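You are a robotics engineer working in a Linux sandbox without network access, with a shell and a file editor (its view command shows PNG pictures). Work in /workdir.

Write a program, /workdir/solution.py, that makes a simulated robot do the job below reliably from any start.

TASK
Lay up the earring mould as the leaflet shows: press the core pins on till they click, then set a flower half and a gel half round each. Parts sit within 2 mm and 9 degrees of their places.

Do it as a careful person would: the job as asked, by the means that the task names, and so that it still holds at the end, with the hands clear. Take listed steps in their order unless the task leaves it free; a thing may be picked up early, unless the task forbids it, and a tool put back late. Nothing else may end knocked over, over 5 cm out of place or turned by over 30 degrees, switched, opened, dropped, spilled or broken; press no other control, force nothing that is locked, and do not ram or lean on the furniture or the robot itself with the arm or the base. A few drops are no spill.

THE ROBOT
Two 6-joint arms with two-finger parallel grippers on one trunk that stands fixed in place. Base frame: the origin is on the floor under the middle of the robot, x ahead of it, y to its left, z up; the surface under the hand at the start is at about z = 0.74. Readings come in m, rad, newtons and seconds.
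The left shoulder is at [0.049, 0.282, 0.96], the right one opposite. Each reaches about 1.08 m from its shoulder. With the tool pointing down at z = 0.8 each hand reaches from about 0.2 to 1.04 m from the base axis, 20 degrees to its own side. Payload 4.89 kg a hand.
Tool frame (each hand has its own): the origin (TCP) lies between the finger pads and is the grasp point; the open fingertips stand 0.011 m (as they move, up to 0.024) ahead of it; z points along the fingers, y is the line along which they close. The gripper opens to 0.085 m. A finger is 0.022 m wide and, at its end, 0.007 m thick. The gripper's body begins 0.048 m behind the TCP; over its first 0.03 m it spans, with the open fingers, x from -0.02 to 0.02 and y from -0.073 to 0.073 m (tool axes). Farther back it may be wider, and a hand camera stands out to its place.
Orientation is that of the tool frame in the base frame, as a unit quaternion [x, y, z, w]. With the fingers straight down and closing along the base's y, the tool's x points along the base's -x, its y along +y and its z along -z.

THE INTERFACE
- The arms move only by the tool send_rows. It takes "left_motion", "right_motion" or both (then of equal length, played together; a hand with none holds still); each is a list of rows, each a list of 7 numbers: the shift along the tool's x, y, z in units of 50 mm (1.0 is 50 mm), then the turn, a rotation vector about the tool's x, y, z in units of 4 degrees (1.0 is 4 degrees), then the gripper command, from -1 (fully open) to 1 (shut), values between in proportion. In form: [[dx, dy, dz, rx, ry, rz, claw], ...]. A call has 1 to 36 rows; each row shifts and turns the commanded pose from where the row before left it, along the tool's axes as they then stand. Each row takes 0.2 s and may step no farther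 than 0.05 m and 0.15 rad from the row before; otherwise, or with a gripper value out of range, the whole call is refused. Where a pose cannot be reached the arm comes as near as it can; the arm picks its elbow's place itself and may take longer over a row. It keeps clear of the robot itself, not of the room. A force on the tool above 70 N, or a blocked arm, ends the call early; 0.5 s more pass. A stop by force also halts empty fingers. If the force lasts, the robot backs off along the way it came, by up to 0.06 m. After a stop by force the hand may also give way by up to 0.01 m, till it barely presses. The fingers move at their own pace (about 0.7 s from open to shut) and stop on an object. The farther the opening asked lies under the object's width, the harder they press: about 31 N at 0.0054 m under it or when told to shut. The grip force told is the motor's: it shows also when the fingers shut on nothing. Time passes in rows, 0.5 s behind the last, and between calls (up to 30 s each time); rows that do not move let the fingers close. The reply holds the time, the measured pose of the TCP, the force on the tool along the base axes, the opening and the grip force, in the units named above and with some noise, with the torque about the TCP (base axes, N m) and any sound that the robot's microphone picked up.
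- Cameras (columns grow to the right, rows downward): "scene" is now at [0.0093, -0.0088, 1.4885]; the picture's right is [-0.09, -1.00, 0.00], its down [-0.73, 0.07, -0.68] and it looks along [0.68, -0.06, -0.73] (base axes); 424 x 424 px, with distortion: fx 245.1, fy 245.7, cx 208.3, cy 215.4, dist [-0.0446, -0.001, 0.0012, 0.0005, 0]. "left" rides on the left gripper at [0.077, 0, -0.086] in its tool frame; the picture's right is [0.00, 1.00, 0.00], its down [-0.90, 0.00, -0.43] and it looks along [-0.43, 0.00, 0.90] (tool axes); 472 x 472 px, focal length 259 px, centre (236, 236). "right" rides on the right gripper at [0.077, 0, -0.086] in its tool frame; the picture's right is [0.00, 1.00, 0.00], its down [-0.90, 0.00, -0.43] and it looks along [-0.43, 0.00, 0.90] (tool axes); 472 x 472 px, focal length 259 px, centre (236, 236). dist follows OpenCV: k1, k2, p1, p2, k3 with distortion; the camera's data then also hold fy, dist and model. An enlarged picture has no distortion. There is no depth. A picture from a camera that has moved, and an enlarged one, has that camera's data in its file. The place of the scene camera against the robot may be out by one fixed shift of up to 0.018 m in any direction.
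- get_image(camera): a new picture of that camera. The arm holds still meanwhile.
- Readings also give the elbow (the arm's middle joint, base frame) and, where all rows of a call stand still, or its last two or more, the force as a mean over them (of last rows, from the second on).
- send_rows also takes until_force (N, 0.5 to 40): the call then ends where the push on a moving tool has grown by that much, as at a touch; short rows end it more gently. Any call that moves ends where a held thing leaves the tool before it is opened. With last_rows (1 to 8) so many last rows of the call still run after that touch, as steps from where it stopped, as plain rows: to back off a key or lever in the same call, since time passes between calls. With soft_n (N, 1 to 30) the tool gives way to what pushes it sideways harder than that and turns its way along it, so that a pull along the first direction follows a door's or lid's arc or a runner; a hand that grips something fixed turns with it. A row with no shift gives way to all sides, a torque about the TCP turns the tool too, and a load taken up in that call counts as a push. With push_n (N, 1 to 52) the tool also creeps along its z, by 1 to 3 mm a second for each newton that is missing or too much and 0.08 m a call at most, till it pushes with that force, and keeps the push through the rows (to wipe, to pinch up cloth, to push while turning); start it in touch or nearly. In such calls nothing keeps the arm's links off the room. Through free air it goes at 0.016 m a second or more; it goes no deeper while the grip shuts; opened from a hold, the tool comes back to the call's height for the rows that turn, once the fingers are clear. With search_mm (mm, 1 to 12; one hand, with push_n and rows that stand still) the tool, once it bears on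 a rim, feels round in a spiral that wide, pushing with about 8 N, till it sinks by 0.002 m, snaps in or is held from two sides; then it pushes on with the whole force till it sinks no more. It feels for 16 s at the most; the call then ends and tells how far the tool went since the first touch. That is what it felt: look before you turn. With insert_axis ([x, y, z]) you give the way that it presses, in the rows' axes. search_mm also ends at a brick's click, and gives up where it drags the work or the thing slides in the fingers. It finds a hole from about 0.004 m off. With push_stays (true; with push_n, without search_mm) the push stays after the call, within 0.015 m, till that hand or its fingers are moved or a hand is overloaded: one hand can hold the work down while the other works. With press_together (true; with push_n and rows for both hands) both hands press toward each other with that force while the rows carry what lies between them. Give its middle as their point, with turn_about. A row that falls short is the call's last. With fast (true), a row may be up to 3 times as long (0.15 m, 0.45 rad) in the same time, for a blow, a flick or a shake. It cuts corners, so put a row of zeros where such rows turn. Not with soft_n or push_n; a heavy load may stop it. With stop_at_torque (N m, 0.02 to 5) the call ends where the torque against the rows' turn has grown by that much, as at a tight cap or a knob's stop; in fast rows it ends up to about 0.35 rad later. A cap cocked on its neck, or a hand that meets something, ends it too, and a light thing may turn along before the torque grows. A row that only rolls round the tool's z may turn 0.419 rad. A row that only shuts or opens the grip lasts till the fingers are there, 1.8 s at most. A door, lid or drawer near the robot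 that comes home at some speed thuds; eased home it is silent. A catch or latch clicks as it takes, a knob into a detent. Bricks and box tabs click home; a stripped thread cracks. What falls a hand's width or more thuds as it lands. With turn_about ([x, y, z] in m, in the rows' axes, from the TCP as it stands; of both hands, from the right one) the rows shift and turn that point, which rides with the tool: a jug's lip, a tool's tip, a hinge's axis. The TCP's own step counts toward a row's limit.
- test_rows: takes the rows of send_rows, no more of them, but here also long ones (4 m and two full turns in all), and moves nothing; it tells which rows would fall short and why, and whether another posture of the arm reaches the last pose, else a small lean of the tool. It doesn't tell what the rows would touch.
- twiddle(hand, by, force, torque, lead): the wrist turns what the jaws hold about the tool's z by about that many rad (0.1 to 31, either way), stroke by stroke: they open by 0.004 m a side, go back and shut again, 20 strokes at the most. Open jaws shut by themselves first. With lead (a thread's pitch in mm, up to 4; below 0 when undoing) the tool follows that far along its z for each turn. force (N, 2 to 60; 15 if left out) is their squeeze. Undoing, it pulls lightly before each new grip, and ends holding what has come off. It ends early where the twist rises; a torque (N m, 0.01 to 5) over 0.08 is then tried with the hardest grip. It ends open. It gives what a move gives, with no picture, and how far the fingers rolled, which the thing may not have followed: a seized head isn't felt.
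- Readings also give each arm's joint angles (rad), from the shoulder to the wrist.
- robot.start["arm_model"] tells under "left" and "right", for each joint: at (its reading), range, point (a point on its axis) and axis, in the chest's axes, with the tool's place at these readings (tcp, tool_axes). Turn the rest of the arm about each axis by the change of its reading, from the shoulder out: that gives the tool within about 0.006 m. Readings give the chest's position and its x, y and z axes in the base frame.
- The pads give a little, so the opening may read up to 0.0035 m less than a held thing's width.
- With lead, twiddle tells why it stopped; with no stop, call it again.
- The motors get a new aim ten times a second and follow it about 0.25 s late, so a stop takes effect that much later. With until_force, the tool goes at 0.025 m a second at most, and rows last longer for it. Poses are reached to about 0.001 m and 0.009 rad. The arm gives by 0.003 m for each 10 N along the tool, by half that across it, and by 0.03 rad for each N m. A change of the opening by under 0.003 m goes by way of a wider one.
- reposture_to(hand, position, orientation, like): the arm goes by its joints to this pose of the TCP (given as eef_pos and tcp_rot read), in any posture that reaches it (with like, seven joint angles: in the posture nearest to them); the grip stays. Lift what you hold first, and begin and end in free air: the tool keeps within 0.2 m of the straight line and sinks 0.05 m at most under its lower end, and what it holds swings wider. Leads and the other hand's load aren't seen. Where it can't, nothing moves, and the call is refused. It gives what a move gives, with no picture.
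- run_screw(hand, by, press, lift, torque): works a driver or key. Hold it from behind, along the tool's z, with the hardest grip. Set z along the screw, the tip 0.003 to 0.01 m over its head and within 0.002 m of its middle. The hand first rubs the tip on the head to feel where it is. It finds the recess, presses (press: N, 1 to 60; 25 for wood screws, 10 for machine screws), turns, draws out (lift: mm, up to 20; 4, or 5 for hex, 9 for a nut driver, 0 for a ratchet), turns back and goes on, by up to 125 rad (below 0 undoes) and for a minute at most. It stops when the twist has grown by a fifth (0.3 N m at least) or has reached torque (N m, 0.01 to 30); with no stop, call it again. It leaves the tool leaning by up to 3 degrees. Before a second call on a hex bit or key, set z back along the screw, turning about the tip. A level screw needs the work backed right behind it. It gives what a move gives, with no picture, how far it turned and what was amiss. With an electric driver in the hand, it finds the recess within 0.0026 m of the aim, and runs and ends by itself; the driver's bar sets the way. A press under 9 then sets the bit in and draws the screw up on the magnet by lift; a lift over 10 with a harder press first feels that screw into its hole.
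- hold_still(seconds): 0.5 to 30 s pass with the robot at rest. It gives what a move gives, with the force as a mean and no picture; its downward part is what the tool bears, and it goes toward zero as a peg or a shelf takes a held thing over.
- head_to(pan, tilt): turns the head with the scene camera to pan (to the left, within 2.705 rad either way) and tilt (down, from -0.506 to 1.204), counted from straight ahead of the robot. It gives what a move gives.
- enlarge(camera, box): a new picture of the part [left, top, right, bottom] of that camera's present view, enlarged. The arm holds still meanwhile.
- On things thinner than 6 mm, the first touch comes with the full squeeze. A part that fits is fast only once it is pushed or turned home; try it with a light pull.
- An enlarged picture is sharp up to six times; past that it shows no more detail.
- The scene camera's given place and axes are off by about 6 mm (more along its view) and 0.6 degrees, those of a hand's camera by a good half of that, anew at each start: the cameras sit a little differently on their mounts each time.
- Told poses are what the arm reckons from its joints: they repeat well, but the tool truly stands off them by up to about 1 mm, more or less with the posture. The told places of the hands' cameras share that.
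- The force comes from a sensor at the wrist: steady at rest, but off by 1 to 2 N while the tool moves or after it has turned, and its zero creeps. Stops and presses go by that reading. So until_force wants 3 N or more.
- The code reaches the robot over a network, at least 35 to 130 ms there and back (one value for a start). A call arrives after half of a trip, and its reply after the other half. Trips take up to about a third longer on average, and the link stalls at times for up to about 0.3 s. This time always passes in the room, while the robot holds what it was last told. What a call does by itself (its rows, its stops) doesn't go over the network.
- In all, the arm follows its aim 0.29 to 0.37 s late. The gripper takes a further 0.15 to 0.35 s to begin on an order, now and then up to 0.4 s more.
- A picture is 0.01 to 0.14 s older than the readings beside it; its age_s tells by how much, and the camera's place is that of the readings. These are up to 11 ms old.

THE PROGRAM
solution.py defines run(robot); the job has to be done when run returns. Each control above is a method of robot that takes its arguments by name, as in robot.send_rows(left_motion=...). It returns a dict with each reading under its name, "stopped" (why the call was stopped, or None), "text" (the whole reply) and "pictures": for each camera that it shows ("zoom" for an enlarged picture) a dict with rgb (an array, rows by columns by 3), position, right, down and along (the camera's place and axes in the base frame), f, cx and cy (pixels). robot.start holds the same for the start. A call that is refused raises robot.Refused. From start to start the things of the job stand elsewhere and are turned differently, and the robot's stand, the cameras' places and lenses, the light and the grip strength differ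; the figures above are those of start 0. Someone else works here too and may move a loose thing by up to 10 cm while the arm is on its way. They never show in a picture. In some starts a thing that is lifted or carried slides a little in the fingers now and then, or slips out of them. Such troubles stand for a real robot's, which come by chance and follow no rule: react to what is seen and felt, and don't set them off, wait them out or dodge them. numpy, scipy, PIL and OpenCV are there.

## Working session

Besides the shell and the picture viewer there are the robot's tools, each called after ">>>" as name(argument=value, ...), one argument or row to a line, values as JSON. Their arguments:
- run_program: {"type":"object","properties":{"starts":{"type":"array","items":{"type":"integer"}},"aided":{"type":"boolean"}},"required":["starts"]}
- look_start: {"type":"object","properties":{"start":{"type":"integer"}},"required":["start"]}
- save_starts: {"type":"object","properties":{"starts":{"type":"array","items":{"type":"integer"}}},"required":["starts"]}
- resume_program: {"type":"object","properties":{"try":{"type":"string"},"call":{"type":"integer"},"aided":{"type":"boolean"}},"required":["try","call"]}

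Start 0 reads:
clock: 0.0
left_eef_pos: [0.6806, 0.2365, 1.0075]
left_tcp_rot: [0.0, 1.0, 0.0, 0.0]
left_ft_force: [0.0, 0.0, 0.0]
left_moment: [0.0, 0.0, 0.0]
left_gripper_width: 0.0851
left_gripper_force: 0.0
left_joint angles: [0.079, 0.374, 0.0, 1.47, 1.845, 1.571, 0.079]
left_elbow: [0.2141, 0.401, 1.3561]
right_eef_pos: [0.6197, -0.2793, 1.0283]
right_tcp_rot: [0.0, 1.0, 0.0, 0.0]
right_ft_force: [0.0, 0.0, 0.0]
right_moment: [0.0, 0.0, 0.0]
right_gripper_width: 0.0851
right_gripper_force: 0.2
right_joint angles: [0.012, 0.197, 0.0, 1.648, 1.847, 1.571, 0.012]
right_elbow: [0.1432, -0.4119, 1.3771]
chest position: [-0.0, 0.0, 0.9599]
chest axes: [[1.0, 0.0, 0.0], [0.0, 1.0, 0.0], [0.0, 0.0, 1.0]]
head pan, tilt: [-0.093, 0.824]
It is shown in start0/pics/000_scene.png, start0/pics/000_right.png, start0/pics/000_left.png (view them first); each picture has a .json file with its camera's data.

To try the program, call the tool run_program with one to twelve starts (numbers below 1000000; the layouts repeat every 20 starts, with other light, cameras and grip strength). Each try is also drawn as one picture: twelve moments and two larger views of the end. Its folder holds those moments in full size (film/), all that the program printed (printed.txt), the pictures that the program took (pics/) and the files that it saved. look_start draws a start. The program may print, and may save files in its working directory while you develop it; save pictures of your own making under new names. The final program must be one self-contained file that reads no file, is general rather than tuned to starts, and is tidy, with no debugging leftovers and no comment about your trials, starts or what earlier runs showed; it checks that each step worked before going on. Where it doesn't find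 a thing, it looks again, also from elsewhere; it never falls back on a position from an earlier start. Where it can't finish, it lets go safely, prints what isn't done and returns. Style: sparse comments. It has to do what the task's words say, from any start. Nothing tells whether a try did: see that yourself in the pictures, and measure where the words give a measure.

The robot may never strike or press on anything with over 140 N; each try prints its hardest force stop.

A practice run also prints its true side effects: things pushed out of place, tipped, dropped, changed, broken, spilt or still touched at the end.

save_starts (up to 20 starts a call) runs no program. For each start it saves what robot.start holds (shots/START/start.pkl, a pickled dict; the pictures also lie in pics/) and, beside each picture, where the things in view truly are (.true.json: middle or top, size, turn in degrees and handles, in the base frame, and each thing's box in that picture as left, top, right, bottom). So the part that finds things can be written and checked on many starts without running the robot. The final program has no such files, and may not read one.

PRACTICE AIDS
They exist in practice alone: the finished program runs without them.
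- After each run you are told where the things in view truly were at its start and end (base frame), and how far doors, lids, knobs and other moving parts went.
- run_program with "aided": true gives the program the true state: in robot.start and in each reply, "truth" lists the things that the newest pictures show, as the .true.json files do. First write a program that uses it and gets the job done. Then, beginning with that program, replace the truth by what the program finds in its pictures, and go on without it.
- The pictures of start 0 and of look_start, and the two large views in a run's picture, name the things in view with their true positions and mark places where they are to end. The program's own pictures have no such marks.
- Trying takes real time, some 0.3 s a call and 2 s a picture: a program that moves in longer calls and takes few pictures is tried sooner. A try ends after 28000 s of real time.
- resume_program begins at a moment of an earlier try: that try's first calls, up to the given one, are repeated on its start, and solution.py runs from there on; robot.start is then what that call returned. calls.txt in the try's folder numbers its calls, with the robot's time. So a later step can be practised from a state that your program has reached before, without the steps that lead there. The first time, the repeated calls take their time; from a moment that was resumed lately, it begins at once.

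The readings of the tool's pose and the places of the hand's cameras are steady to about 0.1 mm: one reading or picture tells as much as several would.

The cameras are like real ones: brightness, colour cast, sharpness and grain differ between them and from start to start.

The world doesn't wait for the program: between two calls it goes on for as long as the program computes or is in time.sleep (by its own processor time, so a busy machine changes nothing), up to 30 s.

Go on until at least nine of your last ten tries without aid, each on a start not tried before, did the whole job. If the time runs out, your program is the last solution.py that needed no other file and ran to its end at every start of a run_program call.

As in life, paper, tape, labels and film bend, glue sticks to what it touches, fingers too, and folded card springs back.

```bash
cd /workdir; ls -laR . | head -50; cat start0/pics/*.json
```

```text
.:
total 16
drwxr-xr-x  4 agent agent 4096 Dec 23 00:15 .
drwxr-xr-x 22 root  root  4096 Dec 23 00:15 ..
drwxr-xr-x  2 agent agent 4096 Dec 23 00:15 pics
drwxr-xr-x  3 agent agent 4096 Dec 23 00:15 start0

./pics:
total 8
drwxr-xr-x 2 agent agent 4096 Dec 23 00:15 .
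drwxr-xr-x 4 agent agent 4096 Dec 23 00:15 ..

./start0:
total 12
drwxr-xr-x 3 agent agent 4096 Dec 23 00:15 .
drwxr-xr-x 4 agent agent 4096 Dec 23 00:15 ..
drwxr-xr-x 2 agent agent 4096 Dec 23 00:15 pics

./start0/pics:
total 904
drwxr-xr-x 2 agent agent   4096 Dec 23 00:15 .
drwxr-xr-x 3 agent agent   4096 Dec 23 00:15 ..
-rw-r--r-- 1 agent agent    195 Jan  1  1970 000_left.json
-rw-r--r-- 1 agent agent 343136 Jan  1  1970 000_left.png
-rw-r--r-- 1 agent agent    198 Jan  1  1970 000_right.json
-rw-r--r-- 1 agent agent 297958 Jan  1  1970 000_right.png
-rw-r--r-- 1 agent agent    278 Jan  1  1970 000_scene.json
-rw-r--r-- 1 agent agent 258562 Jan  1  1970 000_scene.png
{"position": [0.6043, 0.2367, 1.0936], "right": [-0.0007, 1.0, -0.0007], "down": [0.9015, 0.0009, 0.433], "along": [0.433, -0.0003, -0.9015], "f": 258.6, "cx": 236.0, "cy": 236.0, "age_s": 0.117}{"position": [0.5427, -0.2801, 1.1145], "right": [-0.0005, 1.0, -0.0008], "down": [0.9013, 0.0008, 0.4333], "along": [0.4333, -0.0004, -0.9013], "f": 258.6, "cx": 236.0, "cy": 236.0, "age_s": 0.089}{"position": [0.0093, -0.0088, 1.4885], "right": [-0.0915, -0.9958, 0.0], "down": [-0.7304, 0.0671, -0.6797], "along": [0.6768, -0.0622, -0.7335], "f": 245.1, "cx": 208.3, "cy": 215.4, "fy": 245.7, "dist": [-0.0446, -0.001, 0.0012, 0.0005, 0], "model": "radial", "age_s": 0.112}
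```

View /workdir/start0/pics/000_scene.png

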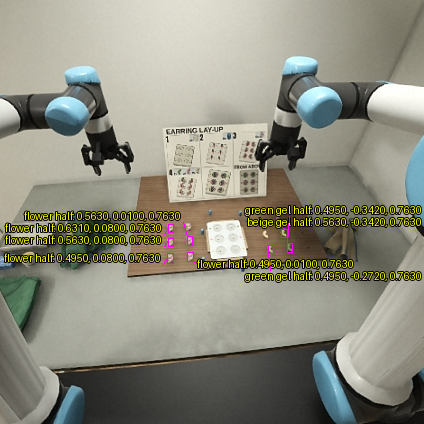

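View /workdir/start0/pics/000_right.png

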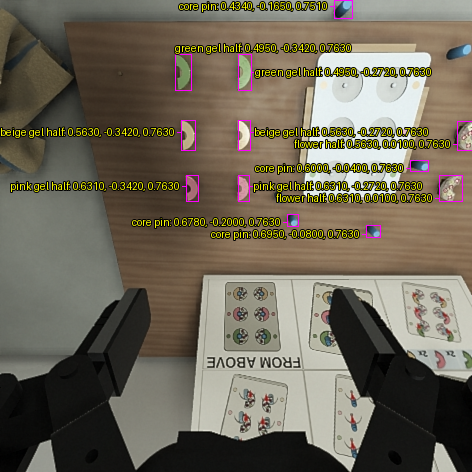

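View /workdir/start0/pics/000_left.png

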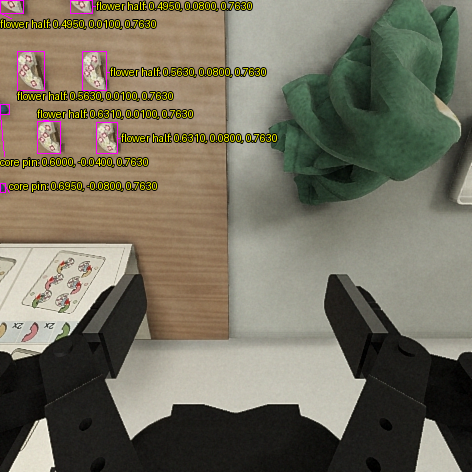

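>>> save_starts(
  starts=[0,1,2,3,4,5,6,7,8,9,10,11,12,13,14,15,16,17,18,19],
)

```text
shots/0: start.pkl, pics/000_scene.true.json, pics/000_right.true.json, pics/000_left.true.json
shots/1: start.pkl, pics/000_scene.true.json, pics/000_right.true.json, pics/000_left.true.json
shots/2: start.pkl, pics/000_scene.true.json, pics/000_right.true.json, pics/000_left.true.json
shots/3: start.pkl, pics/000_scene.true.json, pics/000_right.true.json, pics/000_left.true.json
shots/4: start.pkl, pics/000_scene.true.json, pics/000_right.true.json, pics/000_left.true.json
shots/5: start.pkl, pics/000_scene.true.json, pics/000_right.true.json, pics/000_left.true.json
shots/6: start.pkl, pics/000_scene.true.json, pics/000_right.true.json, pics/000_left.true.json
shots/7: start.pkl, pics/000_scene.true.json, pics/000_right.true.json, pics/000_left.true.json
shots/8: start.pkl, pics/000_scene.true.json, pics/000_right.true.json, pics/000_left.true.json
shots/9: start.pkl, pics/000_scene.true.json, pics/000_right.true.json, pics/000_left.true.json
shots/10: start.pkl, pics/000_scene.true.json, pics/000_right.true.json, pics/000_left.true.json
shots/11: start.pkl, pics/000_scene.true.json, pics/000_right.true.json, pics/000_left.true.json
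shots/12: start.pkl, pics/000_scene.true.json, pics/000_right.true.json, pics/000_left.true.json
shots/13: start.pkl, pics/000_scene.true.json, pics/000_right.true.json, pics/000_left.true.json
shots/14: start.pkl, pics/000_scene.true.json, pics/000_right.true.json, pics/000_left.true.json
shots/15: start.pkl, pics/000_scene.true.json, pics/000_right.true.json, pics/000_left.true.json
shots/16: start.pkl, pics/000_scene.true.json, pics/000_right.true.json, pics/000_left.true.json
shots/17: start.pkl, pics/000_scene.true.json, pics/000_right.true.json, pics/000_left.true.json
shots/18: start.pkl, pics/000_scene.true.json, pics/000_right.true.json, pics/000_left.true.json
shots/19: start.pkl, pics/000_scene.true.json, pics/000_right.true.json, pics/000_left.true.json
```

```bash
cd /workdir; ls shots shots/0 shots/0/pics; cat shots/0/pics/*scene*.true.json; nproc; python3 -c "import cv2,scipy,numpy,sys;print(cv2.__version__,scipy.__version__,numpy.__version__,sys.version)"
```

```text
shots:
0
1
10
11
12
13
14
15
16
17
18
19
2
3
4
5
6
7
8
9

shots/0:
pics
start.pkl

shots/0/pics:
000_left.json
000_left.png
000_left.true.json
000_right.json
000_right.png
000_right.true.json
000_scene.json
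000_scene.png
000_scene.true.json
{"time_s": 0.0, "things": [{"name": "flower half", "centre": [0.495, 0.08, 0.763], "size": [0.02, 0.035, 0.006], "yaw": -90.0, "tilt": 0, "foot_top_z": [0.76, 0.765], "box": [167, 253, 173, 263]}, {"name": "beige gel half", "centre": [0.563, -0.272, 0.763], "size": [0.015, 0.035, 0.006], "yaw": -90.0, "tilt": 0, "foot_top_z": [0.76, 0.765]}, {"name": "flower half", "centre": [0.495, 0.01, 0.763], "size": [0.02, 0.035, 0.006], "yaw": -90.0, "tilt": 0, "foot_top_z": [0.76, 0.765], "box": [187, 252, 193, 261]}, {"name": "beige gel half", "centre": [0.563, -0.342, 0.763], "size": [0.015, 0.035, 0.006], "yaw": -90.0, "tilt": 0, "foot_top_z": [0.76, 0.765], "box": [281, 229, 287, 237]}, {"name": "flower half", "centre": [0.563, 0.08, 0.763], "size": [0.02, 0.035, 0.006], "yaw": -90.0, "tilt": 0, "foot_top_z": [0.76, 0.765], "box": [168, 238, 173, 246]}, {"name": "pink gel half", "centre": [0.631, -0.272, 0.763], "size": [0.015, 0.035, 0.006], "yaw": -90.0, "tilt": 0, "foot_top_z": [0.76, 0.765]}, {"name": "flower half", "centre": [0.563, 0.01, 0.763], "size": [0.02, 0.035, 0.006], "yaw": -90.0, "tilt": 0, "foot_top_z": [0.76, 0.765], "box": [187, 236, 192, 245]}, {"name": "pink gel half", "centre": [0.631, -0.342, 0.763], "size": [0.015, 0.035, 0.006], "yaw": -90.0, "tilt": 0, "foot_top_z": [0.76, 0.765]}, {"name": "flower half", "centre": [0.631, 0.08, 0.763], "size": [0.02, 0.035, 0.006], "yaw": -90.0, "tilt": 0, "foot_top_z": [0.76, 0.765], "box": [168, 224, 173, 232]}, {"name": "green gel half", "centre": [0.495, -0.272, 0.763], "size": [0.015, 0.035, 0.006], "yaw": -90.0, "tilt": 0, "foot_top_z": [0.76, 0.765], "box": [268, 245, 273, 253]}, {"name": "flower half", "centre": [0.631, 0.01, 0.763], "size": [0.02, 0.035, 0.006], "yaw": -90.0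, "tilt": 0, "foot_top_z": [0.76, 0.765]}, {"name": "green gel half", "centre": [0.495, -0.342, 0.763], "size": [0.015, 0.035, 0.006], "yaw": -90.0, "tilt": 0, "foot_top_z": [0.76, 0.765], "box": [287, 243, 292, 252]}, {"name": "core pin", "centre": [0.695, -0.08, 0.763], "size": [0.011, 0.011, 0.023], "yaw": 115.0, "tilt": 0, "foot_top_z": [0.752, 0.775]}, {"name": "core pin", "centre": [0.678, -0.2, 0.763], "size": [0.011, 0.011, 0.023], "yaw": -50.0, "tilt": 0, "foot_top_z": [0.752, 0.775]}, {"name": "core pin", "centre": [0.6, -0.04, 0.763], "size": [0.011, 0.011, 0.023], "yaw": 101.0, "tilt": 0, "foot_top_z": [0.752, 0.775]}, {"name": "core pin", "centre": [0.434, -0.165, 0.751], "size": [0.011, 0.011, 0.023], "yaw": -41.0, "tilt": 0, "foot_top_z": [0.74, 0.763]}]}2
4.12.0 1.16.1 2.3.5 3.13.15 (main, Aug  5 2026, 12:25:43) [GCC 15.3.0]
```

```bash
cd /workdir; cat > showtruth.py <<'E'
import json,glob,sys,pickle
for s in range(20):
    seen={}
    for f in glob.glob(f'shots/{s}/pics/*.true.json'):
        for t in json.load(open(f))['things']:
            seen[(t['name'],tuple(t.get('centre',t.get('top',[]))))]=t
    d=pickle.load(open(f'shots/{s}/start.pkl','rb'))
    print('START',s,d['left_eef_pos'],d['right_eef_pos'],d.get('head pan, tilt'))
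    for k in sorted(seen):
        t=dict(seen[k]);t.pop('box',None)
        print('  ',t['name'],t['centre'],t['size'],t['yaw'],t['tilt'],t['foot_top_z'],{k:v for k,v in t.items() if k not in('name','centre','size','yaw','tilt','foot_top_z')})
E
python3 showtruth.py | head -130; python3 -c "
import pickle
d=pickle.load(open('shots/0/start.pkl','rb'))
for k,v in d.items():
    if k!='pictures': print(k,':',v)
print({k:{a:b for a,b in v.items() if a!='rgb'} for k,v in d['pictures'].items()})"
```

```text
START 0 [0.6806, 0.2365, 1.0075] [0.6197, -0.2793, 1.0283] [-0.093, 0.824]
   beige gel half [0.563, -0.342, 0.763] [0.015, 0.035, 0.006] -90.0 0 [0.76, 0.765] {}
   beige gel half [0.563, -0.272, 0.763] [0.015, 0.035, 0.006] -90.0 0 [0.76, 0.765] {}
   core pin [0.434, -0.165, 0.751] [0.011, 0.011, 0.023] -41.0 0 [0.74, 0.763] {}
   core pin [0.6, -0.04, 0.763] [0.011, 0.011, 0.023] 101.0 0 [0.752, 0.775] {}
   core pin [0.678, -0.2, 0.763] [0.011, 0.011, 0.023] -50.0 0 [0.752, 0.775] {}
   core pin [0.695, -0.08, 0.763] [0.011, 0.011, 0.023] 115.0 0 [0.752, 0.775] {}
   flower half [0.495, 0.01, 0.763] [0.02, 0.035, 0.006] -90.0 0 [0.76, 0.765] {}
   flower half [0.495, 0.08, 0.763] [0.02, 0.035, 0.006] -90.0 0 [0.76, 0.765] {}
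   flower half [0.563, 0.01, 0.763] [0.02, 0.035, 0.006] -90.0 0 [0.76, 0.765] {}
   flower half [0.563, 0.08, 0.763] [0.02, 0.035, 0.006] -90.0 0 [0.76, 0.765] {}
   flower half [0.631, 0.01, 0.763] [0.02, 0.035, 0.006] -90.0 0 [0.76, 0.765] {}
   flower half [0.631, 0.08, 0.763] [0.02, 0.035, 0.006] -90.0 0 [0.76, 0.765] {}
   green gel half [0.495, -0.342, 0.763] [0.015, 0.035, 0.006] -90.0 0 [0.76, 0.765] {}
   green gel half [0.495, -0.272, 0.763] [0.015, 0.035, 0.006] -90.0 0 [0.76, 0.765] {}
   pink gel half [0.631, -0.342, 0.763] [0.015, 0.035, 0.006] -90.0 0 [0.76, 0.765] {}
   pink gel half [0.631, -0.272, 0.763] [0.015, 0.035, 0.006] -90.0 0 [0.76, 0.765] {}
START 1 [0.6024, 0.3542, 1.0044] [0.6514, -0.2404, 1.0318] [-0.14, 0.888]
   beige gel half [0.713, -0.292, 0.763] [0.015, 0.035, 0.006] -90.0 0 [0.76, 0.765] {}
   beige gel half [0.713, -0.222, 0.763] [0.015, 0.035, 0.006] -90.0 0 [0.76, 0.765] {}
   core pin [0.587, 0.076, 0.751] [0.011, 0.011, 0.023] 75.0 0 [0.74, 0.763] {}
   core pin [0.605, -0.406, 0.763] [0.011, 0.011, 0.023] -59.0 0 [0.752, 0.775] {}
   core pin [0.864, 0.049, 0.763] [0.011, 0.011, 0.023] -80.0 0 [0.752, 0.775] {}
   core pin [0.874, 0.164, 0.763] [0.011, 0.011, 0.023] 124.0 0 [0.752, 0.775] {}
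   flower half [0.645, 0.06, 0.763] [0.02, 0.035, 0.006] -90.0 0 [0.76, 0.765] {}
   flower half [0.645, 0.13, 0.763] [0.02, 0.035, 0.006] -90.0 0 [0.76, 0.765] {}
   flower half [0.713, 0.06, 0.763] [0.02, 0.035, 0.006] -90.0 0 [0.76, 0.765] {}
   flower half [0.713, 0.13, 0.763] [0.02, 0.035, 0.006] -90.0 0 [0.76, 0.765] {}
   flower half [0.781, 0.06, 0.763] [0.02, 0.035, 0.006] -90.0 0 [0.76, 0.765] {}
   flower half [0.781, 0.13, 0.763] [0.02, 0.035, 0.006] -90.0 0 [0.76, 0.765] {}
   green gel half [0.645, -0.292, 0.763] [0.015, 0.035, 0.006] -90.0 0 [0.76, 0.765] {}
   green gel half [0.645, -0.222, 0.763] [0.015, 0.035, 0.006] -90.0 0 [0.76, 0.765] {}
   pink gel half [0.781, -0.292, 0.763] [0.015, 0.035, 0.006] -90.0 0 [0.76, 0.765] {}
   pink gel half [0.781, -0.222, 0.763] [0.015, 0.035, 0.006] -90.0 0 [0.76, 0.765] {}
START 2 [0.6405, 0.3638, 1.0251] [0.5981, -0.2272, 1.0591] [-0.169, 0.871]
   beige gel half [0.613, -0.392, 0.763] [0.015, 0.035, 0.006] -90.0 0 [0.76, 0.765] {}
   beige gel half [0.613, -0.322, 0.763] [0.015, 0.035, 0.006] -90.0 0 [0.76, 0.765] {}
   core pin [0.515, -0.469, 0.763] [0.011, 0.011, 0.023] 15.0 0 [0.752, 0.775] {}
   core pin [0.652, 0.191, 0.751] [0.011, 0.011, 0.023] -91.0 0 [0.74, 0.763] {}
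   core pin [0.7, 0.213, 0.751] [0.011, 0.011, 0.023] -67.0 0 [0.74, 0.763] {}
   core pin [0.734, -0.39, 0.763] [0.011, 0.011, 0.023] -137.0 0 [0.752, 0.775] {}
   flower half [0.545, -0.04, 0.763] [0.02, 0.035, 0.006] -90.0 0 [0.76, 0.765] {}
   flower half [0.545, 0.03, 0.763] [0.02, 0.035, 0.006] -90.0 0 [0.76, 0.765] {}
   flower half [0.613, -0.04, 0.763] [0.02, 0.035, 0.006] -90.0 0 [0.76, 0.765] {}
   flower half [0.613, 0.03, 0.763] [0.02, 0.035, 0.006] -90.0 0 [0.76, 0.765] {}
   flower half [0.681, -0.04, 0.763] [0.02, 0.035, 0.006] -90.0 0 [0.76, 0.765] {}
   flower half [0.681, 0.03, 0.763] [0.02, 0.035, 0.006] -90.0 0 [0.76, 0.765] {}
   green gel half [0.545, -0.392, 0.763] [0.015, 0.035, 0.006] -90.0 0 [0.76, 0.765] {}
   green gel half [0.545, -0.322, 0.763] [0.015, 0.035, 0.006] -90.0 0 [0.76, 0.765] {}
   pink gel half [0.681, -0.392, 0.763] [0.015, 0.035, 0.006] -90.0 0 [0.76, 0.765] {}
   pink gel half [0.681, -0.322, 0.763] [0.015, 0.035, 0.006] -90.0 0 [0.76, 0.765] {}
START 3 [0.6359, 0.2954, 1.0302] [0.526, -0.1939, 1.0944] [-0.016, 0.703]
   beige gel half [0.613, -0.342, 0.763] [0.015, 0.035, 0.006] -90.0 0 [0.76, 0.765] {}
   beige gel half [0.613, -0.272, 0.763] [0.015, 0.035, 0.006] -90.0 0 [0.76, 0.765] {}
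   core pin [0.486, 0.113, 0.751] [0.011, 0.011, 0.023] 147.0 0 [0.74, 0.763] {}
   core pin [0.519, -0.315, 0.763] [0.011, 0.011, 0.023] 137.0 0 [0.752, 0.775] {}
   core pin [0.761, -0.127, 0.763] [0.011, 0.011, 0.023] -72.0 0 [0.752, 0.775] {}
   core pin [0.769, -0.254, 0.763] [0.011, 0.011, 0.023] -153.0 0 [0.752, 0.775] {}
   flower half [0.545, 0.01, 0.763] [0.02, 0.035, 0.006] -90.0 0 [0.76, 0.765] {}
   flower half [0.545, 0.08, 0.763] [0.02, 0.035, 0.006] -90.0 0 [0.76, 0.765] {}
   flower half [0.613, 0.01, 0.763] [0.02, 0.035, 0.006] -90.0 0 [0.76, 0.765] {}
   flower half [0.613, 0.08, 0.763] [0.02, 0.035, 0.006] -90.0 0 [0.76, 0.765] {}
   flower half [0.681, 0.01, 0.763] [0.02, 0.035, 0.006] -90.0 0 [0.76, 0.765] {}
   flower half [0.681, 0.08, 0.763] [0.02, 0.035, 0.006] -90.0 0 [0.76, 0.765] {}
   green gel half [0.545, -0.342, 0.763] [0.015, 0.035, 0.006] -90.0 0 [0.76, 0.765] {}
   green gel half [0.545, -0.272, 0.763] [0.015, 0.035, 0.006] -90.0 0 [0.76, 0.765] {}
   pink gel half [0.681, -0.342, 0.763] [0.015, 0.035, 0.006] -90.0 0 [0.76, 0.765] {}
   pink gel half [0.681, -0.272, 0.763] [0.015, 0.035, 0.006] -90.0 0 [0.76, 0.765] {}
START 4 [0.6378, 0.3372, 1.0479] [0.5317, -0.1776, 1.0618] [-0.141, 0.895]
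   beige gel half [0.563, -0.392, 0.763] [0.015, 0.035, 0.006] -90.0 0 [0.76, 0.765] {}
   beige gel half [0.563, -0.322, 0.763] [0.015, 0.035, 0.006] -90.0 0 [0.76, 0.765] {}
   core pin [0.455, -0.39, 0.763] [0.011, 0.011, 0.023] -132.0 0 [0.752, 0.775] {}
   core pin [0.669, 0.017, 0.763] [0.011, 0.011, 0.023] -92.0 0 [0.752, 0.775] {}
   core pin [0.681, -0.35, 0.763] [0.011, 0.011, 0.023] 144.0 0 [0.752, 0.775] {}
   core pin [0.712, 0.106, 0.763] [0.011, 0.011, 0.023] -176.0 0 [0.752, 0.775] {}
   flower half [0.495, -0.04, 0.763] [0.02, 0.035, 0.006] -90.0 0 [0.76, 0.765] {}
   flower half [0.495, 0.03, 0.763] [0.02, 0.035, 0.006] -90.0 0 [0.76, 0.765] {}
   flower half [0.563, -0.04, 0.763] [0.02, 0.035, 0.006] -90.0 0 [0.76, 0.765] {}
   flower half [0.563, 0.03, 0.763] [0.02, 0.035, 0.006] -90.0 0 [0.76, 0.765] {}
   flower half [0.631, -0.04, 0.763] [0.02, 0.035, 0.006] -90.0 0 [0.76, 0.765] {}
   flower half [0.631, 0.03, 0.763] [0.02, 0.035, 0.006] -90.0 0 [0.76, 0.765] {}
   green gel half [0.495, -0.392, 0.763] [0.015, 0.035, 0.006] -90.0 0 [0.76, 0.765] {}
   green gel half [0.495, -0.322, 0.763] [0.015, 0.035, 0.006] -90.0 0 [0.76, 0.765] {}
   pink gel half [0.631, -0.392, 0.763] [0.015, 0.035, 0.006] -90.0 0 [0.76, 0.765] {}
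   pink gel half [0.631, -0.322, 0.763] [0.015, 0.035, 0.006] -90.0 0 [0.76, 0.765] {}
START 5 [0.642, 0.303, 1.0475] [0.6163, -0.2141, 0.993] [-0.07, 0.97]
   beige gel half [0.563, -0.292, 0.763] [0.015, 0.035, 0.006] -90.0 0 [0.76, 0.765] {}
   beige gel half [0.563, -0.222, 0.763] [0.015, 0.035, 0.006] -90.0 0 [0.76, 0.765] {}
   core pin [0.429, -0.116, 0.745] [0.011, 0.011, 0.023] 93.0 90 [0.739, 0.752] {}
   core pin [0.449, 0.077, 0.763] [0.011, 0.011, 0.023] 162.0 0 [0.752, 0.775] {}
   core pin [0.535, -0.346, 0.763] [0.011, 0.011, 0.023] 100.0 0 [0.752, 0.775] {}
   core pin [0.653, 0.241, 0.763] [0.011, 0.011, 0.023] -70.0 0 [0.752, 0.775] {}
   flower half [0.495, 0.06, 0.763] [0.02, 0.035, 0.006] -90.0 0 [0.76, 0.765] {}
   flower half [0.495, 0.13, 0.763] [0.02, 0.035, 0.006] -90.0 0 [0.76, 0.765] {}
   flower half [0.563, 0.06, 0.763] [0.02, 0.035, 0.006] -90.0 0 [0.76, 0.765] {}
   flower half [0.563, 0.13, 0.763] [0.02, 0.035, 0.006] -90.0 0 [0.76, 0.765] {}
   flower half [0.631, 0.06, 0.763] [0.02, 0.035, 0.006] -90.0 0 [0.76, 0.765] {}
   flower half [0.631, 0.13, 0.763] [0.02, 0.035, 0.006] -90.0 0 [0.76, 0.765] {}
   green gel half [0.495, -0.292, 0.763] [0.015, 0.035, 0.006] -90.0 0 [0.76, 0.765] {}
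   green gel half [0.495, -0.222, 0.763] [0.015, 0.035, 0.006] -90.0 0 [0.76, 0.765] {}
   pink gel half [0.631, -0.292, 0.763] [0.015, 0.035, 0.006] -90.0 0 [0.76, 0.765] {}
   pink gel half [0.631, -0.222, 0.763] [0.015, 0.035, 0.006] -90.0 0 [0.76, 0.765] {}
START 6 [0.4891, 0.2735, 1.0874] [0.5336, -0.1721, 0.9933] [-0.147, 1.0]
   beige gel half [0.613, -0.342, 0.763] [0.015, 0.035, 0.006] -90.0 0 [0.76, 0.765] {}
   beige gel half [0.613, -0.272, 0.763] [0.015, 0.035, 0.006] -90.0 0 [0.76, 0.765] {}
   core pin [0.489, -0.189, 0.751] [0.011, 0.011, 0.023] -49.0 0 [0.74, 0.763] {}
   core pin [0.496, -0.134, 0.763] [0.011, 0.011, 0.023] -59.0 0 [0.752, 0.775] {}
   core pin [0.506, 0.192, 0.763] [0.011, 0.011, 0.023] -122.0 0 [0.752, 0.775] {}
   core pin [0.744, 0.243, 0.751] [0.011, 0.011, 0.023] 22.0 0 [0.74, 0.763] {}
   flower half [0.545, 0.01, 0.763] [0.02, 0.035, 0.006] -90.0 0 [0.76, 0.765] {}
   flower half [0.545, 0.08, 0.763] [0.02, 0.035, 0.006] -90.0 0 [0.76, 0.765] {}
   flower half [0.613, 0.01, 0.763] [0.02, 0.035, 0.006] -90.0 0 [0.76, 0.765] {}
   flower half [0.613, 0.08, 0.763] [0.02, 0.035, 0.006] -90.0 0 [0.76, 0.765] {}
   flower half [0.681, 0.01, 0.763] [0.02, 0.035, 0.006] -90.0 0 [0.76, 0.765] {}
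   flower half [0.681, 0.08, 0.763] [0.02, 0.035, 0.006] -90.0 0 [0.76, 0.765] {}
   green gel half [0.545, -0.342, 0.763] [0.015, 0.035, 0.006] -90.0 0 [0.76, 0.765] {}
   green gel half [0.545, -0.272, 0.763] [0.015, 0.035, 0.006] -90.0 0 [0.76, 0.765] {}
   pink gel half [0.681, -0.342, 0.763] [0.015, 0.035, 0.006] -90.0 0 [0.76, 0.765] {}
   pink gel half [0.681, -0.272, 0.763] [0.015, 0.035, 0.006] -90.0 0 [0.76, 0.765] {}
START 7 [0.6149, 0.2412, 1.0891] [0.5252, -0.1958, 0.9932] [-0.12, 1.005]
   beige gel half [0.663, -0.442, 0.763] [0.015, 0.035, 0.006] -90.0 0 [0.76, 0.765] {}
   beige gel half [0.663, -0.372, 0.763] [0.015, 0.035, 0.006] -90.0 0 [0.76, 0.765] {}
   core pin [0.587, 0.017, 0.763] [0.011, 0.011, 0.023] -94.0 0 [0.752, 0.775] {}
   core pin [0.614, -0.399, 0.763] [0.011, 0.011, 0.023] 94.0 0 [0.752, 0.775] {}
   core pin [0.742, -0.547, 0.763] [0.011, 0.011, 0.023] -75.0 0 [0.752, 0.775] {}
   core pin [0.751, 0.16, 0.751] [0.011, 0.011, 0.023] 140.0 0 [0.74, 0.763] {}
   core pin [0.768, -0.099, 0.763] [0.011, 0.011, 0.023] 102.0 0 [0.752, 0.775] {}
   flower half [0.595, -0.09, 0.763] [0.02, 0.035, 0.006] -90.0 0 [0.76, 0.765] {}
   flower half [0.595, -0.02, 0.763] [0.02, 0.035, 0.006] -90.0 0 [0.76, 0.765] {}
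   flower half [0.663, -0.09, 0.763] [0.02, 0.035, 0.006] -90.0 0 [0.76, 0.765] {}
stopped : None
text : clock: 0.0
left_eef_pos: [0.6806, 0.2365, 1.0075]
left_tcp_rot: [0.0, 1.0, 0.0, 0.0]
left_ft_force: [0.0, 0.0, 0.0]
left_moment: [0.0, 0.0, 0.0]
left_gripper_width: 0.0851
left_gripper_force: 0.0
left_joint angles: [0.079, 0.374, 0.0, 1.47, 1.845, 1.571, 0.079]
left_elbow: [0.2141, 0.401, 1.3561]
right_eef_pos: [0.6197, -0.2793, 1.0283]
right_tcp_rot: [0.0, 1.0, 0.0, 0.0]
right_ft_force: [0.0, 0.0, 0.0]
right_moment: [0.0, 0.0, 0.0]
right_gripper_width: 0.0851
right_gripper_force: 0.2
right_joint angles: [0.012, 0.197, 0.0, 1.648, 1.847, 1.571, 0.012]
right_elbow: [0.1432, -0.4119, 1.3771]
chest position: [-0.0, 0.0, 0.9599]
chest axes: [[1.0, 0.0, 0.0], [0.0, 1.0, 0.0], [0.0, 0.0, 1.0]]
head pan, tilt: [-0.093, 0.824]
clock : 0.0
left_eef_pos : [0.6806, 0.2365, 1.0075]
left_tcp_rot : [0.0, 1.0, 0.0, 0.0]
left_ft_force : [0.0, 0.0, 0.0]
left_moment : [0.0, 0.0, 0.0]
left_gripper_width : 0.0851
left_gripper_force : 0.0
left_joint angles : [0.079, 0.374, 0.0, 1.47, 1.845, 1.571, 0.079]
left_elbow : [0.2141, 0.401, 1.3561]
right_eef_pos : [0.6197, -0.2793, 1.0283]
right_tcp_rot : [0.0, 1.0, 0.0, 0.0]
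right_ft_force : [0.0, 0.0, 0.0]
right_moment : [0.0, 0.0, 0.0]
right_gripper_width : 0.0851
right_gripper_force : 0.2
right_joint angles : [0.012, 0.197, 0.0, 1.648, 1.847, 1.571, 0.012]
right_elbow : [0.1432, -0.4119, 1.3771]
chest position : [-0.0, 0.0, 0.9599]
chest axes : [[1.0, 0.0, 0.0], [0.0, 1.0, 0.0], [0.0, 0.0, 1.0]]
head pan, tilt : [-0.093, 0.824]
arm_model : {'left': {'at': [0.07871, 0.37437, 0.0, 1.47027, 1.84499, 1.5708, 0.07871], 'range': [[-2.96706, 2.96706], [-1.65806, 1.95477], [0.0, 0.0], [0.03491, 2.86234], [-1.15192, 4.76475], [-2.96706, 2.96706], [-3.05433, 3.05433]], 'point': [[0.06, 0.42, 0.0], [0.0491, 0.2824, 0.0], [0.0491, 0.2824, 0.0], [0.2144, 0.4008, 0.3956], [0.5906, 0.3711, 0.2896], [0.5806, 0.2445, 0.2896], [0.6803, 0.2366, 0.1896]], 'axis': [[0.0, 0.0, -1.0], [0.0787, 0.9969, 0.0], [0.0, 0.0, 0.0], [0.0787, 0.9969, 0.0], [-0.0787, -0.9969, 0.0], [0.9969, -0.0787, 0.0003], [-0.0003, 0.0001, 1.0]], 'slides': [False, False, False, False, False, False, False], 'tcp': [0.6804, 0.2366, 0.0475], 'tool_axes': [[-1.0, 0.0, -0.0003], [0.0, 1.0, -0.0001], [0.0003, -0.0001, -1.0]]}, 'right': {'at': [0.01169, 0.19792, 0.0, 1.64742, 1.84621, 1.5708, 0.01187], 'range': [[-2.96706, 2.96706], [-1.65806, 1.95477], [0.0, 0.0], [0.03491, 2.86234], [-1.15192, 4.76475], [-2.96706, 2.96706], [-3.05433, 3.05433]], 'point': [[0.06, -0.42, 0.0], [0.0584, -0.282, 0.0], [0.0584, -0.282, 0.0], [0.1435, -0.412, 0.4167], [0.5208, -0.4076, 0.3104], [0.5193, -0.2806, 0.3104], [0.6194, -0.2795, 0.2105]], 'axis': [[0.0, 0.0, 1.0], [-0.0117, 0.9999, 0.0], [0.0, 0.0, 0.0], [-0.0117, 0.9999, 0.0], [0.0117, -0.9999, 0.0], [-0.9999, -0.0117, -0.0008], [0.0008, -0.0001, -1.0]], 'slides': [False, False, False, False, False, False, False], 'tcp': [0.6195, -0.2795, 0.0684], 'tool_axes':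 [[-1.0, 0.0002, -0.0008], [0.0002, 1.0, -0.0001], [0.0008, -0.0001, -1.0]]}}
{'scene': {'position': array([ 0.0093, -0.0088,  1.4885]), 'right': array([-0.0915, -0.9958,  0.    ]), 'down': array([-0.7304,  0.0671, -0.6797]), 'along': array([ 0.6768, -0.0622, -0.7335]), 'f': 245.1, 'cx': 208.3, 'cy': 215.4, 'fy': 245.7, 'dist': array([-0.0446, -0.001 ,  0.0012,  0.0005,  0.    ]), 'model': 'radial', 'age_s': 0.112}, 'right': {'position': array([ 0.5427, -0.2801,  1.1145]), 'right': array([-5.e-04,  1.e+00, -8.e-04]), 'down': array([9.013e-01, 8.000e-04, 4.333e-01]), 'along': array([ 4.333e-01, -4.000e-04, -9.013e-01]), 'f': 258.6, 'cx': 236.0, 'cy': 236.0, 'age_s': 0.089}, 'left': {'position': array([0.6043, 0.2367, 1.0936]), 'right': array([-7.e-04,  1.e+00, -7.e-04]), 'down': array([9.015e-01, 9.000e-04, 4.330e-01]), 'along': array([ 4.330e-01, -3.000e-04, -9.015e-01]), 'f': 258.6, 'cx': 236.0, 'cy': 236.0, 'age_s': 0.117}}Traceback (most recent call last):
  File "/workdir/showtruth.py", line 11, in <module>
    print('  ',t['name'],t['centre'],t['size'],t['yaw'],t['tilt'],t['foot_top_z'],{k:v for k,v in t.items() if k not in('name','centre','size','yaw','tilt','foot_top_z')})
                                     ~^^^^^^^^
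KeyError: 'size'
```

```bash
cd /workdir; python3 -c "
import cv2,numpy as np
ims=[cv2.resize(cv2.imread(f'shots/{s}/pics/000_scene.png')[90:330,90:330],None,fx=1.6,fy=1.6,interpolation=cv2.INTER_CUBIC) for s in range(20)]
cv2.imwrite('m.png',np.vstack([np.hstack(ims[i*5:i*5+5]) for i in range(4)]))"
```

```text
(no output)
```

View /workdir/m.png

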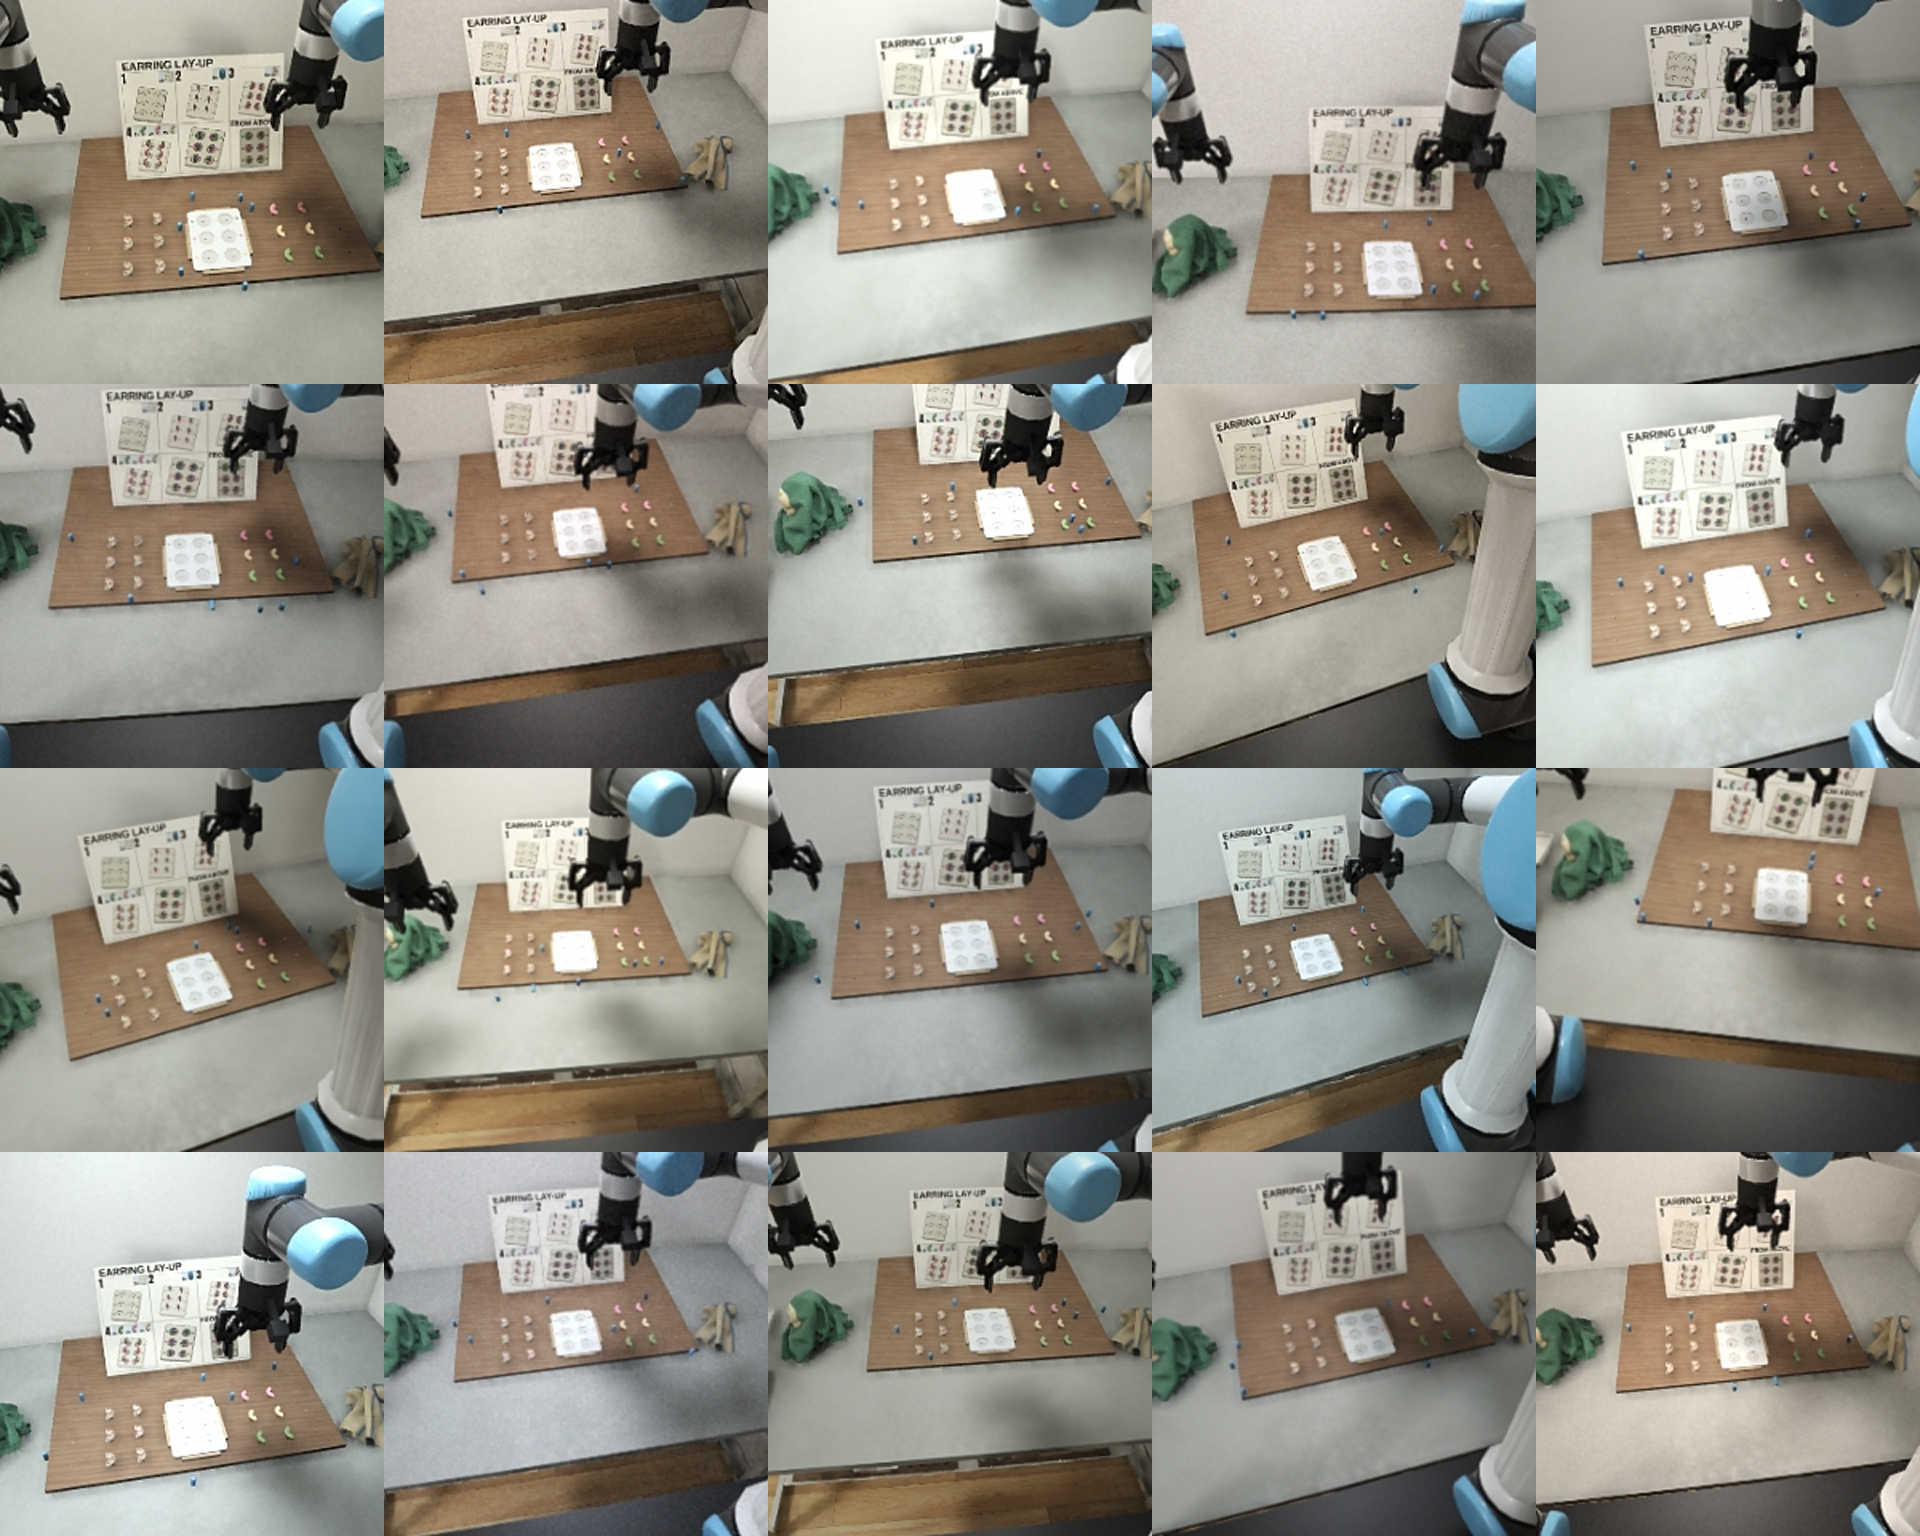

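```bash
cd /workdir; cat > showtruth.py <<'E'
import json,glob,sys,pickle
for s in range(20):
    seen={}
    for f in glob.glob(f'shots/{s}/pics/*.true.json'):
        for t in json.load(open(f))['things']:
            seen[(t['name'],tuple(t.get('centre',t.get('top',[]))))]=t
    d=pickle.load(open(f'shots/{s}/start.pkl','rb'))
    fl=sorted([t['centre'] for t in seen.values() if t['name']=='flower half'])
    print('START',s,'fl0',fl[0],len(fl),set(t.get('yaw') for t in seen.values() if 'half' in t['name']), 'pins',[(t['centre'],t.get('tilt')) for t in seen.values() if t['name']=='core pin'])
    for t in seen.values():
        if 'half' not in t['name'] and t['name']!='core pin' or 'size' not in t: print('     ',t)
E
python3 showtruth.py
```

```text
START 0 fl0 [0.495, 0.01, 0.763] 6 {-90.0} pins [([0.695, -0.08, 0.763], 0), ([0.678, -0.2, 0.763], 0), ([0.6, -0.04, 0.763], 0), ([0.434, -0.165, 0.751], 0)]
START 1 fl0 [0.645, 0.06, 0.763] 6 {-90.0} pins [([0.864, 0.049, 0.763], 0), ([0.605, -0.406, 0.763], 0), ([0.874, 0.164, 0.763], 0), ([0.587, 0.076, 0.751], 0)]
START 2 fl0 [0.545, -0.04, 0.763] 6 {-90.0} pins [([0.7, 0.213, 0.751], 0), ([0.734, -0.39, 0.763], 0), ([0.652, 0.191, 0.751], 0), ([0.515, -0.469, 0.763], 0)]
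START 3 fl0 [0.545, 0.01, 0.763] 6 {-90.0} pins [([0.486, 0.113, 0.751], 0), ([0.769, -0.254, 0.763], 0), ([0.761, -0.127, 0.763], 0), ([0.519, -0.315, 0.763], 0)]
START 4 fl0 [0.495, -0.04, 0.763] 6 {-90.0} pins [([0.712, 0.106, 0.763], 0), ([0.681, -0.35, 0.763], 0), ([0.669, 0.017, 0.763], 0), ([0.455, -0.39, 0.763], 0)]
START 5 fl0 [0.495, 0.06, 0.763] 6 {-90.0} pins [([0.429, -0.116, 0.745], 90), ([0.653, 0.241, 0.763], 0), ([0.535, -0.346, 0.763], 0), ([0.449, 0.077, 0.763], 0)]
START 6 fl0 [0.545, 0.01, 0.763] 6 {-90.0} pins [([0.506, 0.192, 0.763], 0), ([0.496, -0.134, 0.763], 0), ([0.744, 0.243, 0.751], 0), ([0.489, -0.189, 0.751], 0)]
START 7 fl0 [0.595, -0.09, 0.763] 6 {-90.0} pins [([0.751, 0.16, 0.751], 0), ([0.614, -0.399, 0.763], 0), ([0.768, -0.099, 0.763], 0), ([0.742, -0.547, 0.763], 0), ([0.587, 0.017, 0.763], 0)]Traceback (most recent call last):
  File "/workdir/showtruth.py", line 9, in <module>
    print('START',s,'fl0',fl[0],len(fl),set(t.get('yaw') for t in seen.values() if 'half' in t['name']), 'pins',[(t['centre'],t.get('tilt')) for t in seen.values() if t['name']=='core pin'])
                          ~~^^^
IndexError: list index out of range
```

```bash
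cd /workdir; cat > solution.py <<'E'
import numpy as np
def run(robot):
    print(robot.start.get('truth'))
    r=robot.send_rows(right_motion=[[0.3,-1,0,0,0,0,-1]]*4)
    print(r['text']); print(list(r['pictures']))
    for box in ([160,115,275,210],[163,125,218,170],[200,125,272,170],[163,160,212,208],[195,160,243,208],[228,158,276,206],[200,212,255,267]):
        r=robot.enlarge(camera='scene',box=box)
        print(r['text'][-600:],{k:(v if k!='rgb' else v.shape) for k,v in r['pictures']['zoom'].items()})
E
```

```text
(no output)
```

>>> run_program(
  starts=[0],
  aided=true,
)

```text
start 0: the program crashed; ended at 0 s after 1 calls; force stops 0; side effects: none; picture: runs/002_start0/film.png
truly, at the start (base frame, m): flower half middle [0.495, 0.08, 0.763], turned -90.0 degrees; beige gel half middle [0.563, -0.272, 0.763], turned -90.0 degrees; flower half middle [0.495, 0.01, 0.763], turned -90.0 degrees; beige gel half middle [0.563, -0.342, 0.763], turned -90.0 degrees; flower half middle [0.563, 0.08, 0.763], turned -90.0 degrees; pink gel half middle [0.631, -0.272, 0.763], turned -90.0 degrees; flower half middle [0.563, 0.01, 0.763], turned -90.0 degrees; pink gel half middle [0.631, -0.342, 0.763], turned -90.0 degrees; flower half middle [0.631, 0.08, 0.763], turned -90.0 degrees; green gel half middle [0.495, -0.272, 0.763], turned -90.0 degrees; flower half middle [0.631, 0.01, 0.763], turned -90.0 degrees; green gel half middle [0.495, -0.342, 0.763], turned -90.0 degrees; core pin middle [0.695, -0.08, 0.763], turned 115.0 degrees; core pin middle [0.678, -0.2, 0.763], turned -50.0 degrees; core pin middle [0.6, -0.04, 0.763], turned 101.0 degrees; core pin middle [0.434, -0.165, 0.751], turned -41.0 degrees
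truly, at the end (base frame, m): flower half middle [0.495, 0.08, 0.763], turned -90.0 degrees; beige gel half middle [0.563, -0.272, 0.763], turned -90.0 degrees; flower half middle [0.495, 0.01, 0.763], turned -90.0 degrees; beige gel half middle [0.563, -0.342, 0.763], turned -90.0 degrees; flower half middle [0.563, 0.08, 0.763], turned -90.0 degrees; pink gel half middle [0.631, -0.272, 0.763], turned -90.0 degrees; flower half middle [0.563, 0.01, 0.763], turned -90.0 degrees; pink gel half middle [0.631, -0.342, 0.763], turned -90.0 degrees; flower half middle [0.631, 0.08, 0.763], turned -90.0 degrees; green gel half middle [0.495, -0.272, 0.763], turned -90.0 degrees; flower half middle [0.631, 0.01, 0.763], turned -90.0 degrees; green gel half middle [0.495, -0.342, 0.763], turned -90.0 degrees; core pin middle [0.695, -0.08, 0.763], turned 115.0 degrees; core pin middle [0.678, -0.2, 0.763], turned -50.0 degrees; core pin middle [0.6, -0.04, 0.763], turned 101.0 degrees; core pin middle [0.434, -0.165, 0.751], turned -41.0 degrees
'tilt': 0, 'foot_top_z': [0.76, 0.765]}, {'name': 'beige gel half', 'centre': [0.563, -0.342, 0.763], 'size': [0.015, 0.035, 0.006], 'yaw': -90.0, 'tilt': 0, 'foot_top_z': [0.76, 0.765]}, {'name': 'flower half', 'centre': [0.563, 0.08, 0.763], 'size': [0.02, 0.035, 0.006], 'yaw': -90.0, 'tilt': 0, 'foot_top_z': [0.76, 0.765]}, {'name': 'pink gel half', 'centre': [0.631, -0.272, 0.763], 'size': [0.015, 0.035, 0.006], 'yaw': -90.0, 'tilt': 0, 'foot_top_z': [0.76, 0.765]}, {'name': 'flower half', 'centre': [0.563, 0.01, 0.763], 'size': [0.02, 0.035, 0.006], 'yaw': -90.0, 'tilt': 0, 'foot_top_z': [0.76, 0.765]}, {'name': 'pink gel half', 'centre': [0.631, -0.342, 0.763], 'size': [0.015, 0.035, 0.006], 'yaw': -90.0, 'tilt': 0, 'foot_top_z':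 [0.76, 0.765]}, {'name': 'flower half', 'centre': [0.631, 0.08, 0.763], 'size': [0.02, 0.035, 0.006], 'yaw': -90.0, 'tilt': 0, 'foot_top_z': [0.76, 0.765]}, {'name': 'green gel half', 'centre': [0.495, -0.272, 0.763], 'size': [0.015, 0.035, 0.006], 'yaw': -90.0, 'tilt': 0, 'foot_top_z': [0.76, 0.765]}, {'name': 'flower half', 'centre': [0.631, 0.01, 0.763], 'size': [0.02, 0.035, 0.006], 'yaw': -90.0, 'tilt': 0, 'foot_top_z': [0.76, 0.765]}, {'name': 'green gel half', 'centre': [0.495, -0.342, 0.763], 'size': [0.015, 0.035, 0.006], 'yaw': -90.0, 'tilt': 0, 'foot_top_z': [0.76, 0.765]}, {'name': 'core pin', 'centre': [0.695, -0.08, 0.763], 'size': [0.011, 0.011, 0.023], 'yaw': 115.0, 'tilt': 0, 'foot_top_z': [0.752, 0.775]}, {'name': 'core pin', 'centre': [0.678, -0.2, 0.763], 'size': [0.011, 0.011, 0.023], 'yaw': -50.0, 'tilt': 0, 'foot_top_z': [0.752, 0.775]}, {'name': 'core pin', 'centre': [0.6, -0.04, 0.763], 'size': [0.011, 0.011, 0.023], 'yaw': 101.0, 'tilt': 0, 'foot_top_z': [0.752, 0.775]}, {'name': 'core pin', 'centre': [0.434, -0.165, 0.751], 'size': [0.011, 0.011, 0.023], 'yaw': -41.0, 'tilt': 0, 'foot_top_z': [0.74, 0.763]}]
Traceback (most recent call last):
  File "solution.py", line 4, in run
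    r=robot.send_rows(right_motion=[[0.3,-1,0,0,0,0,-1]]*4)
Refused: row 1 steps farther than a row can; nothing moved
```

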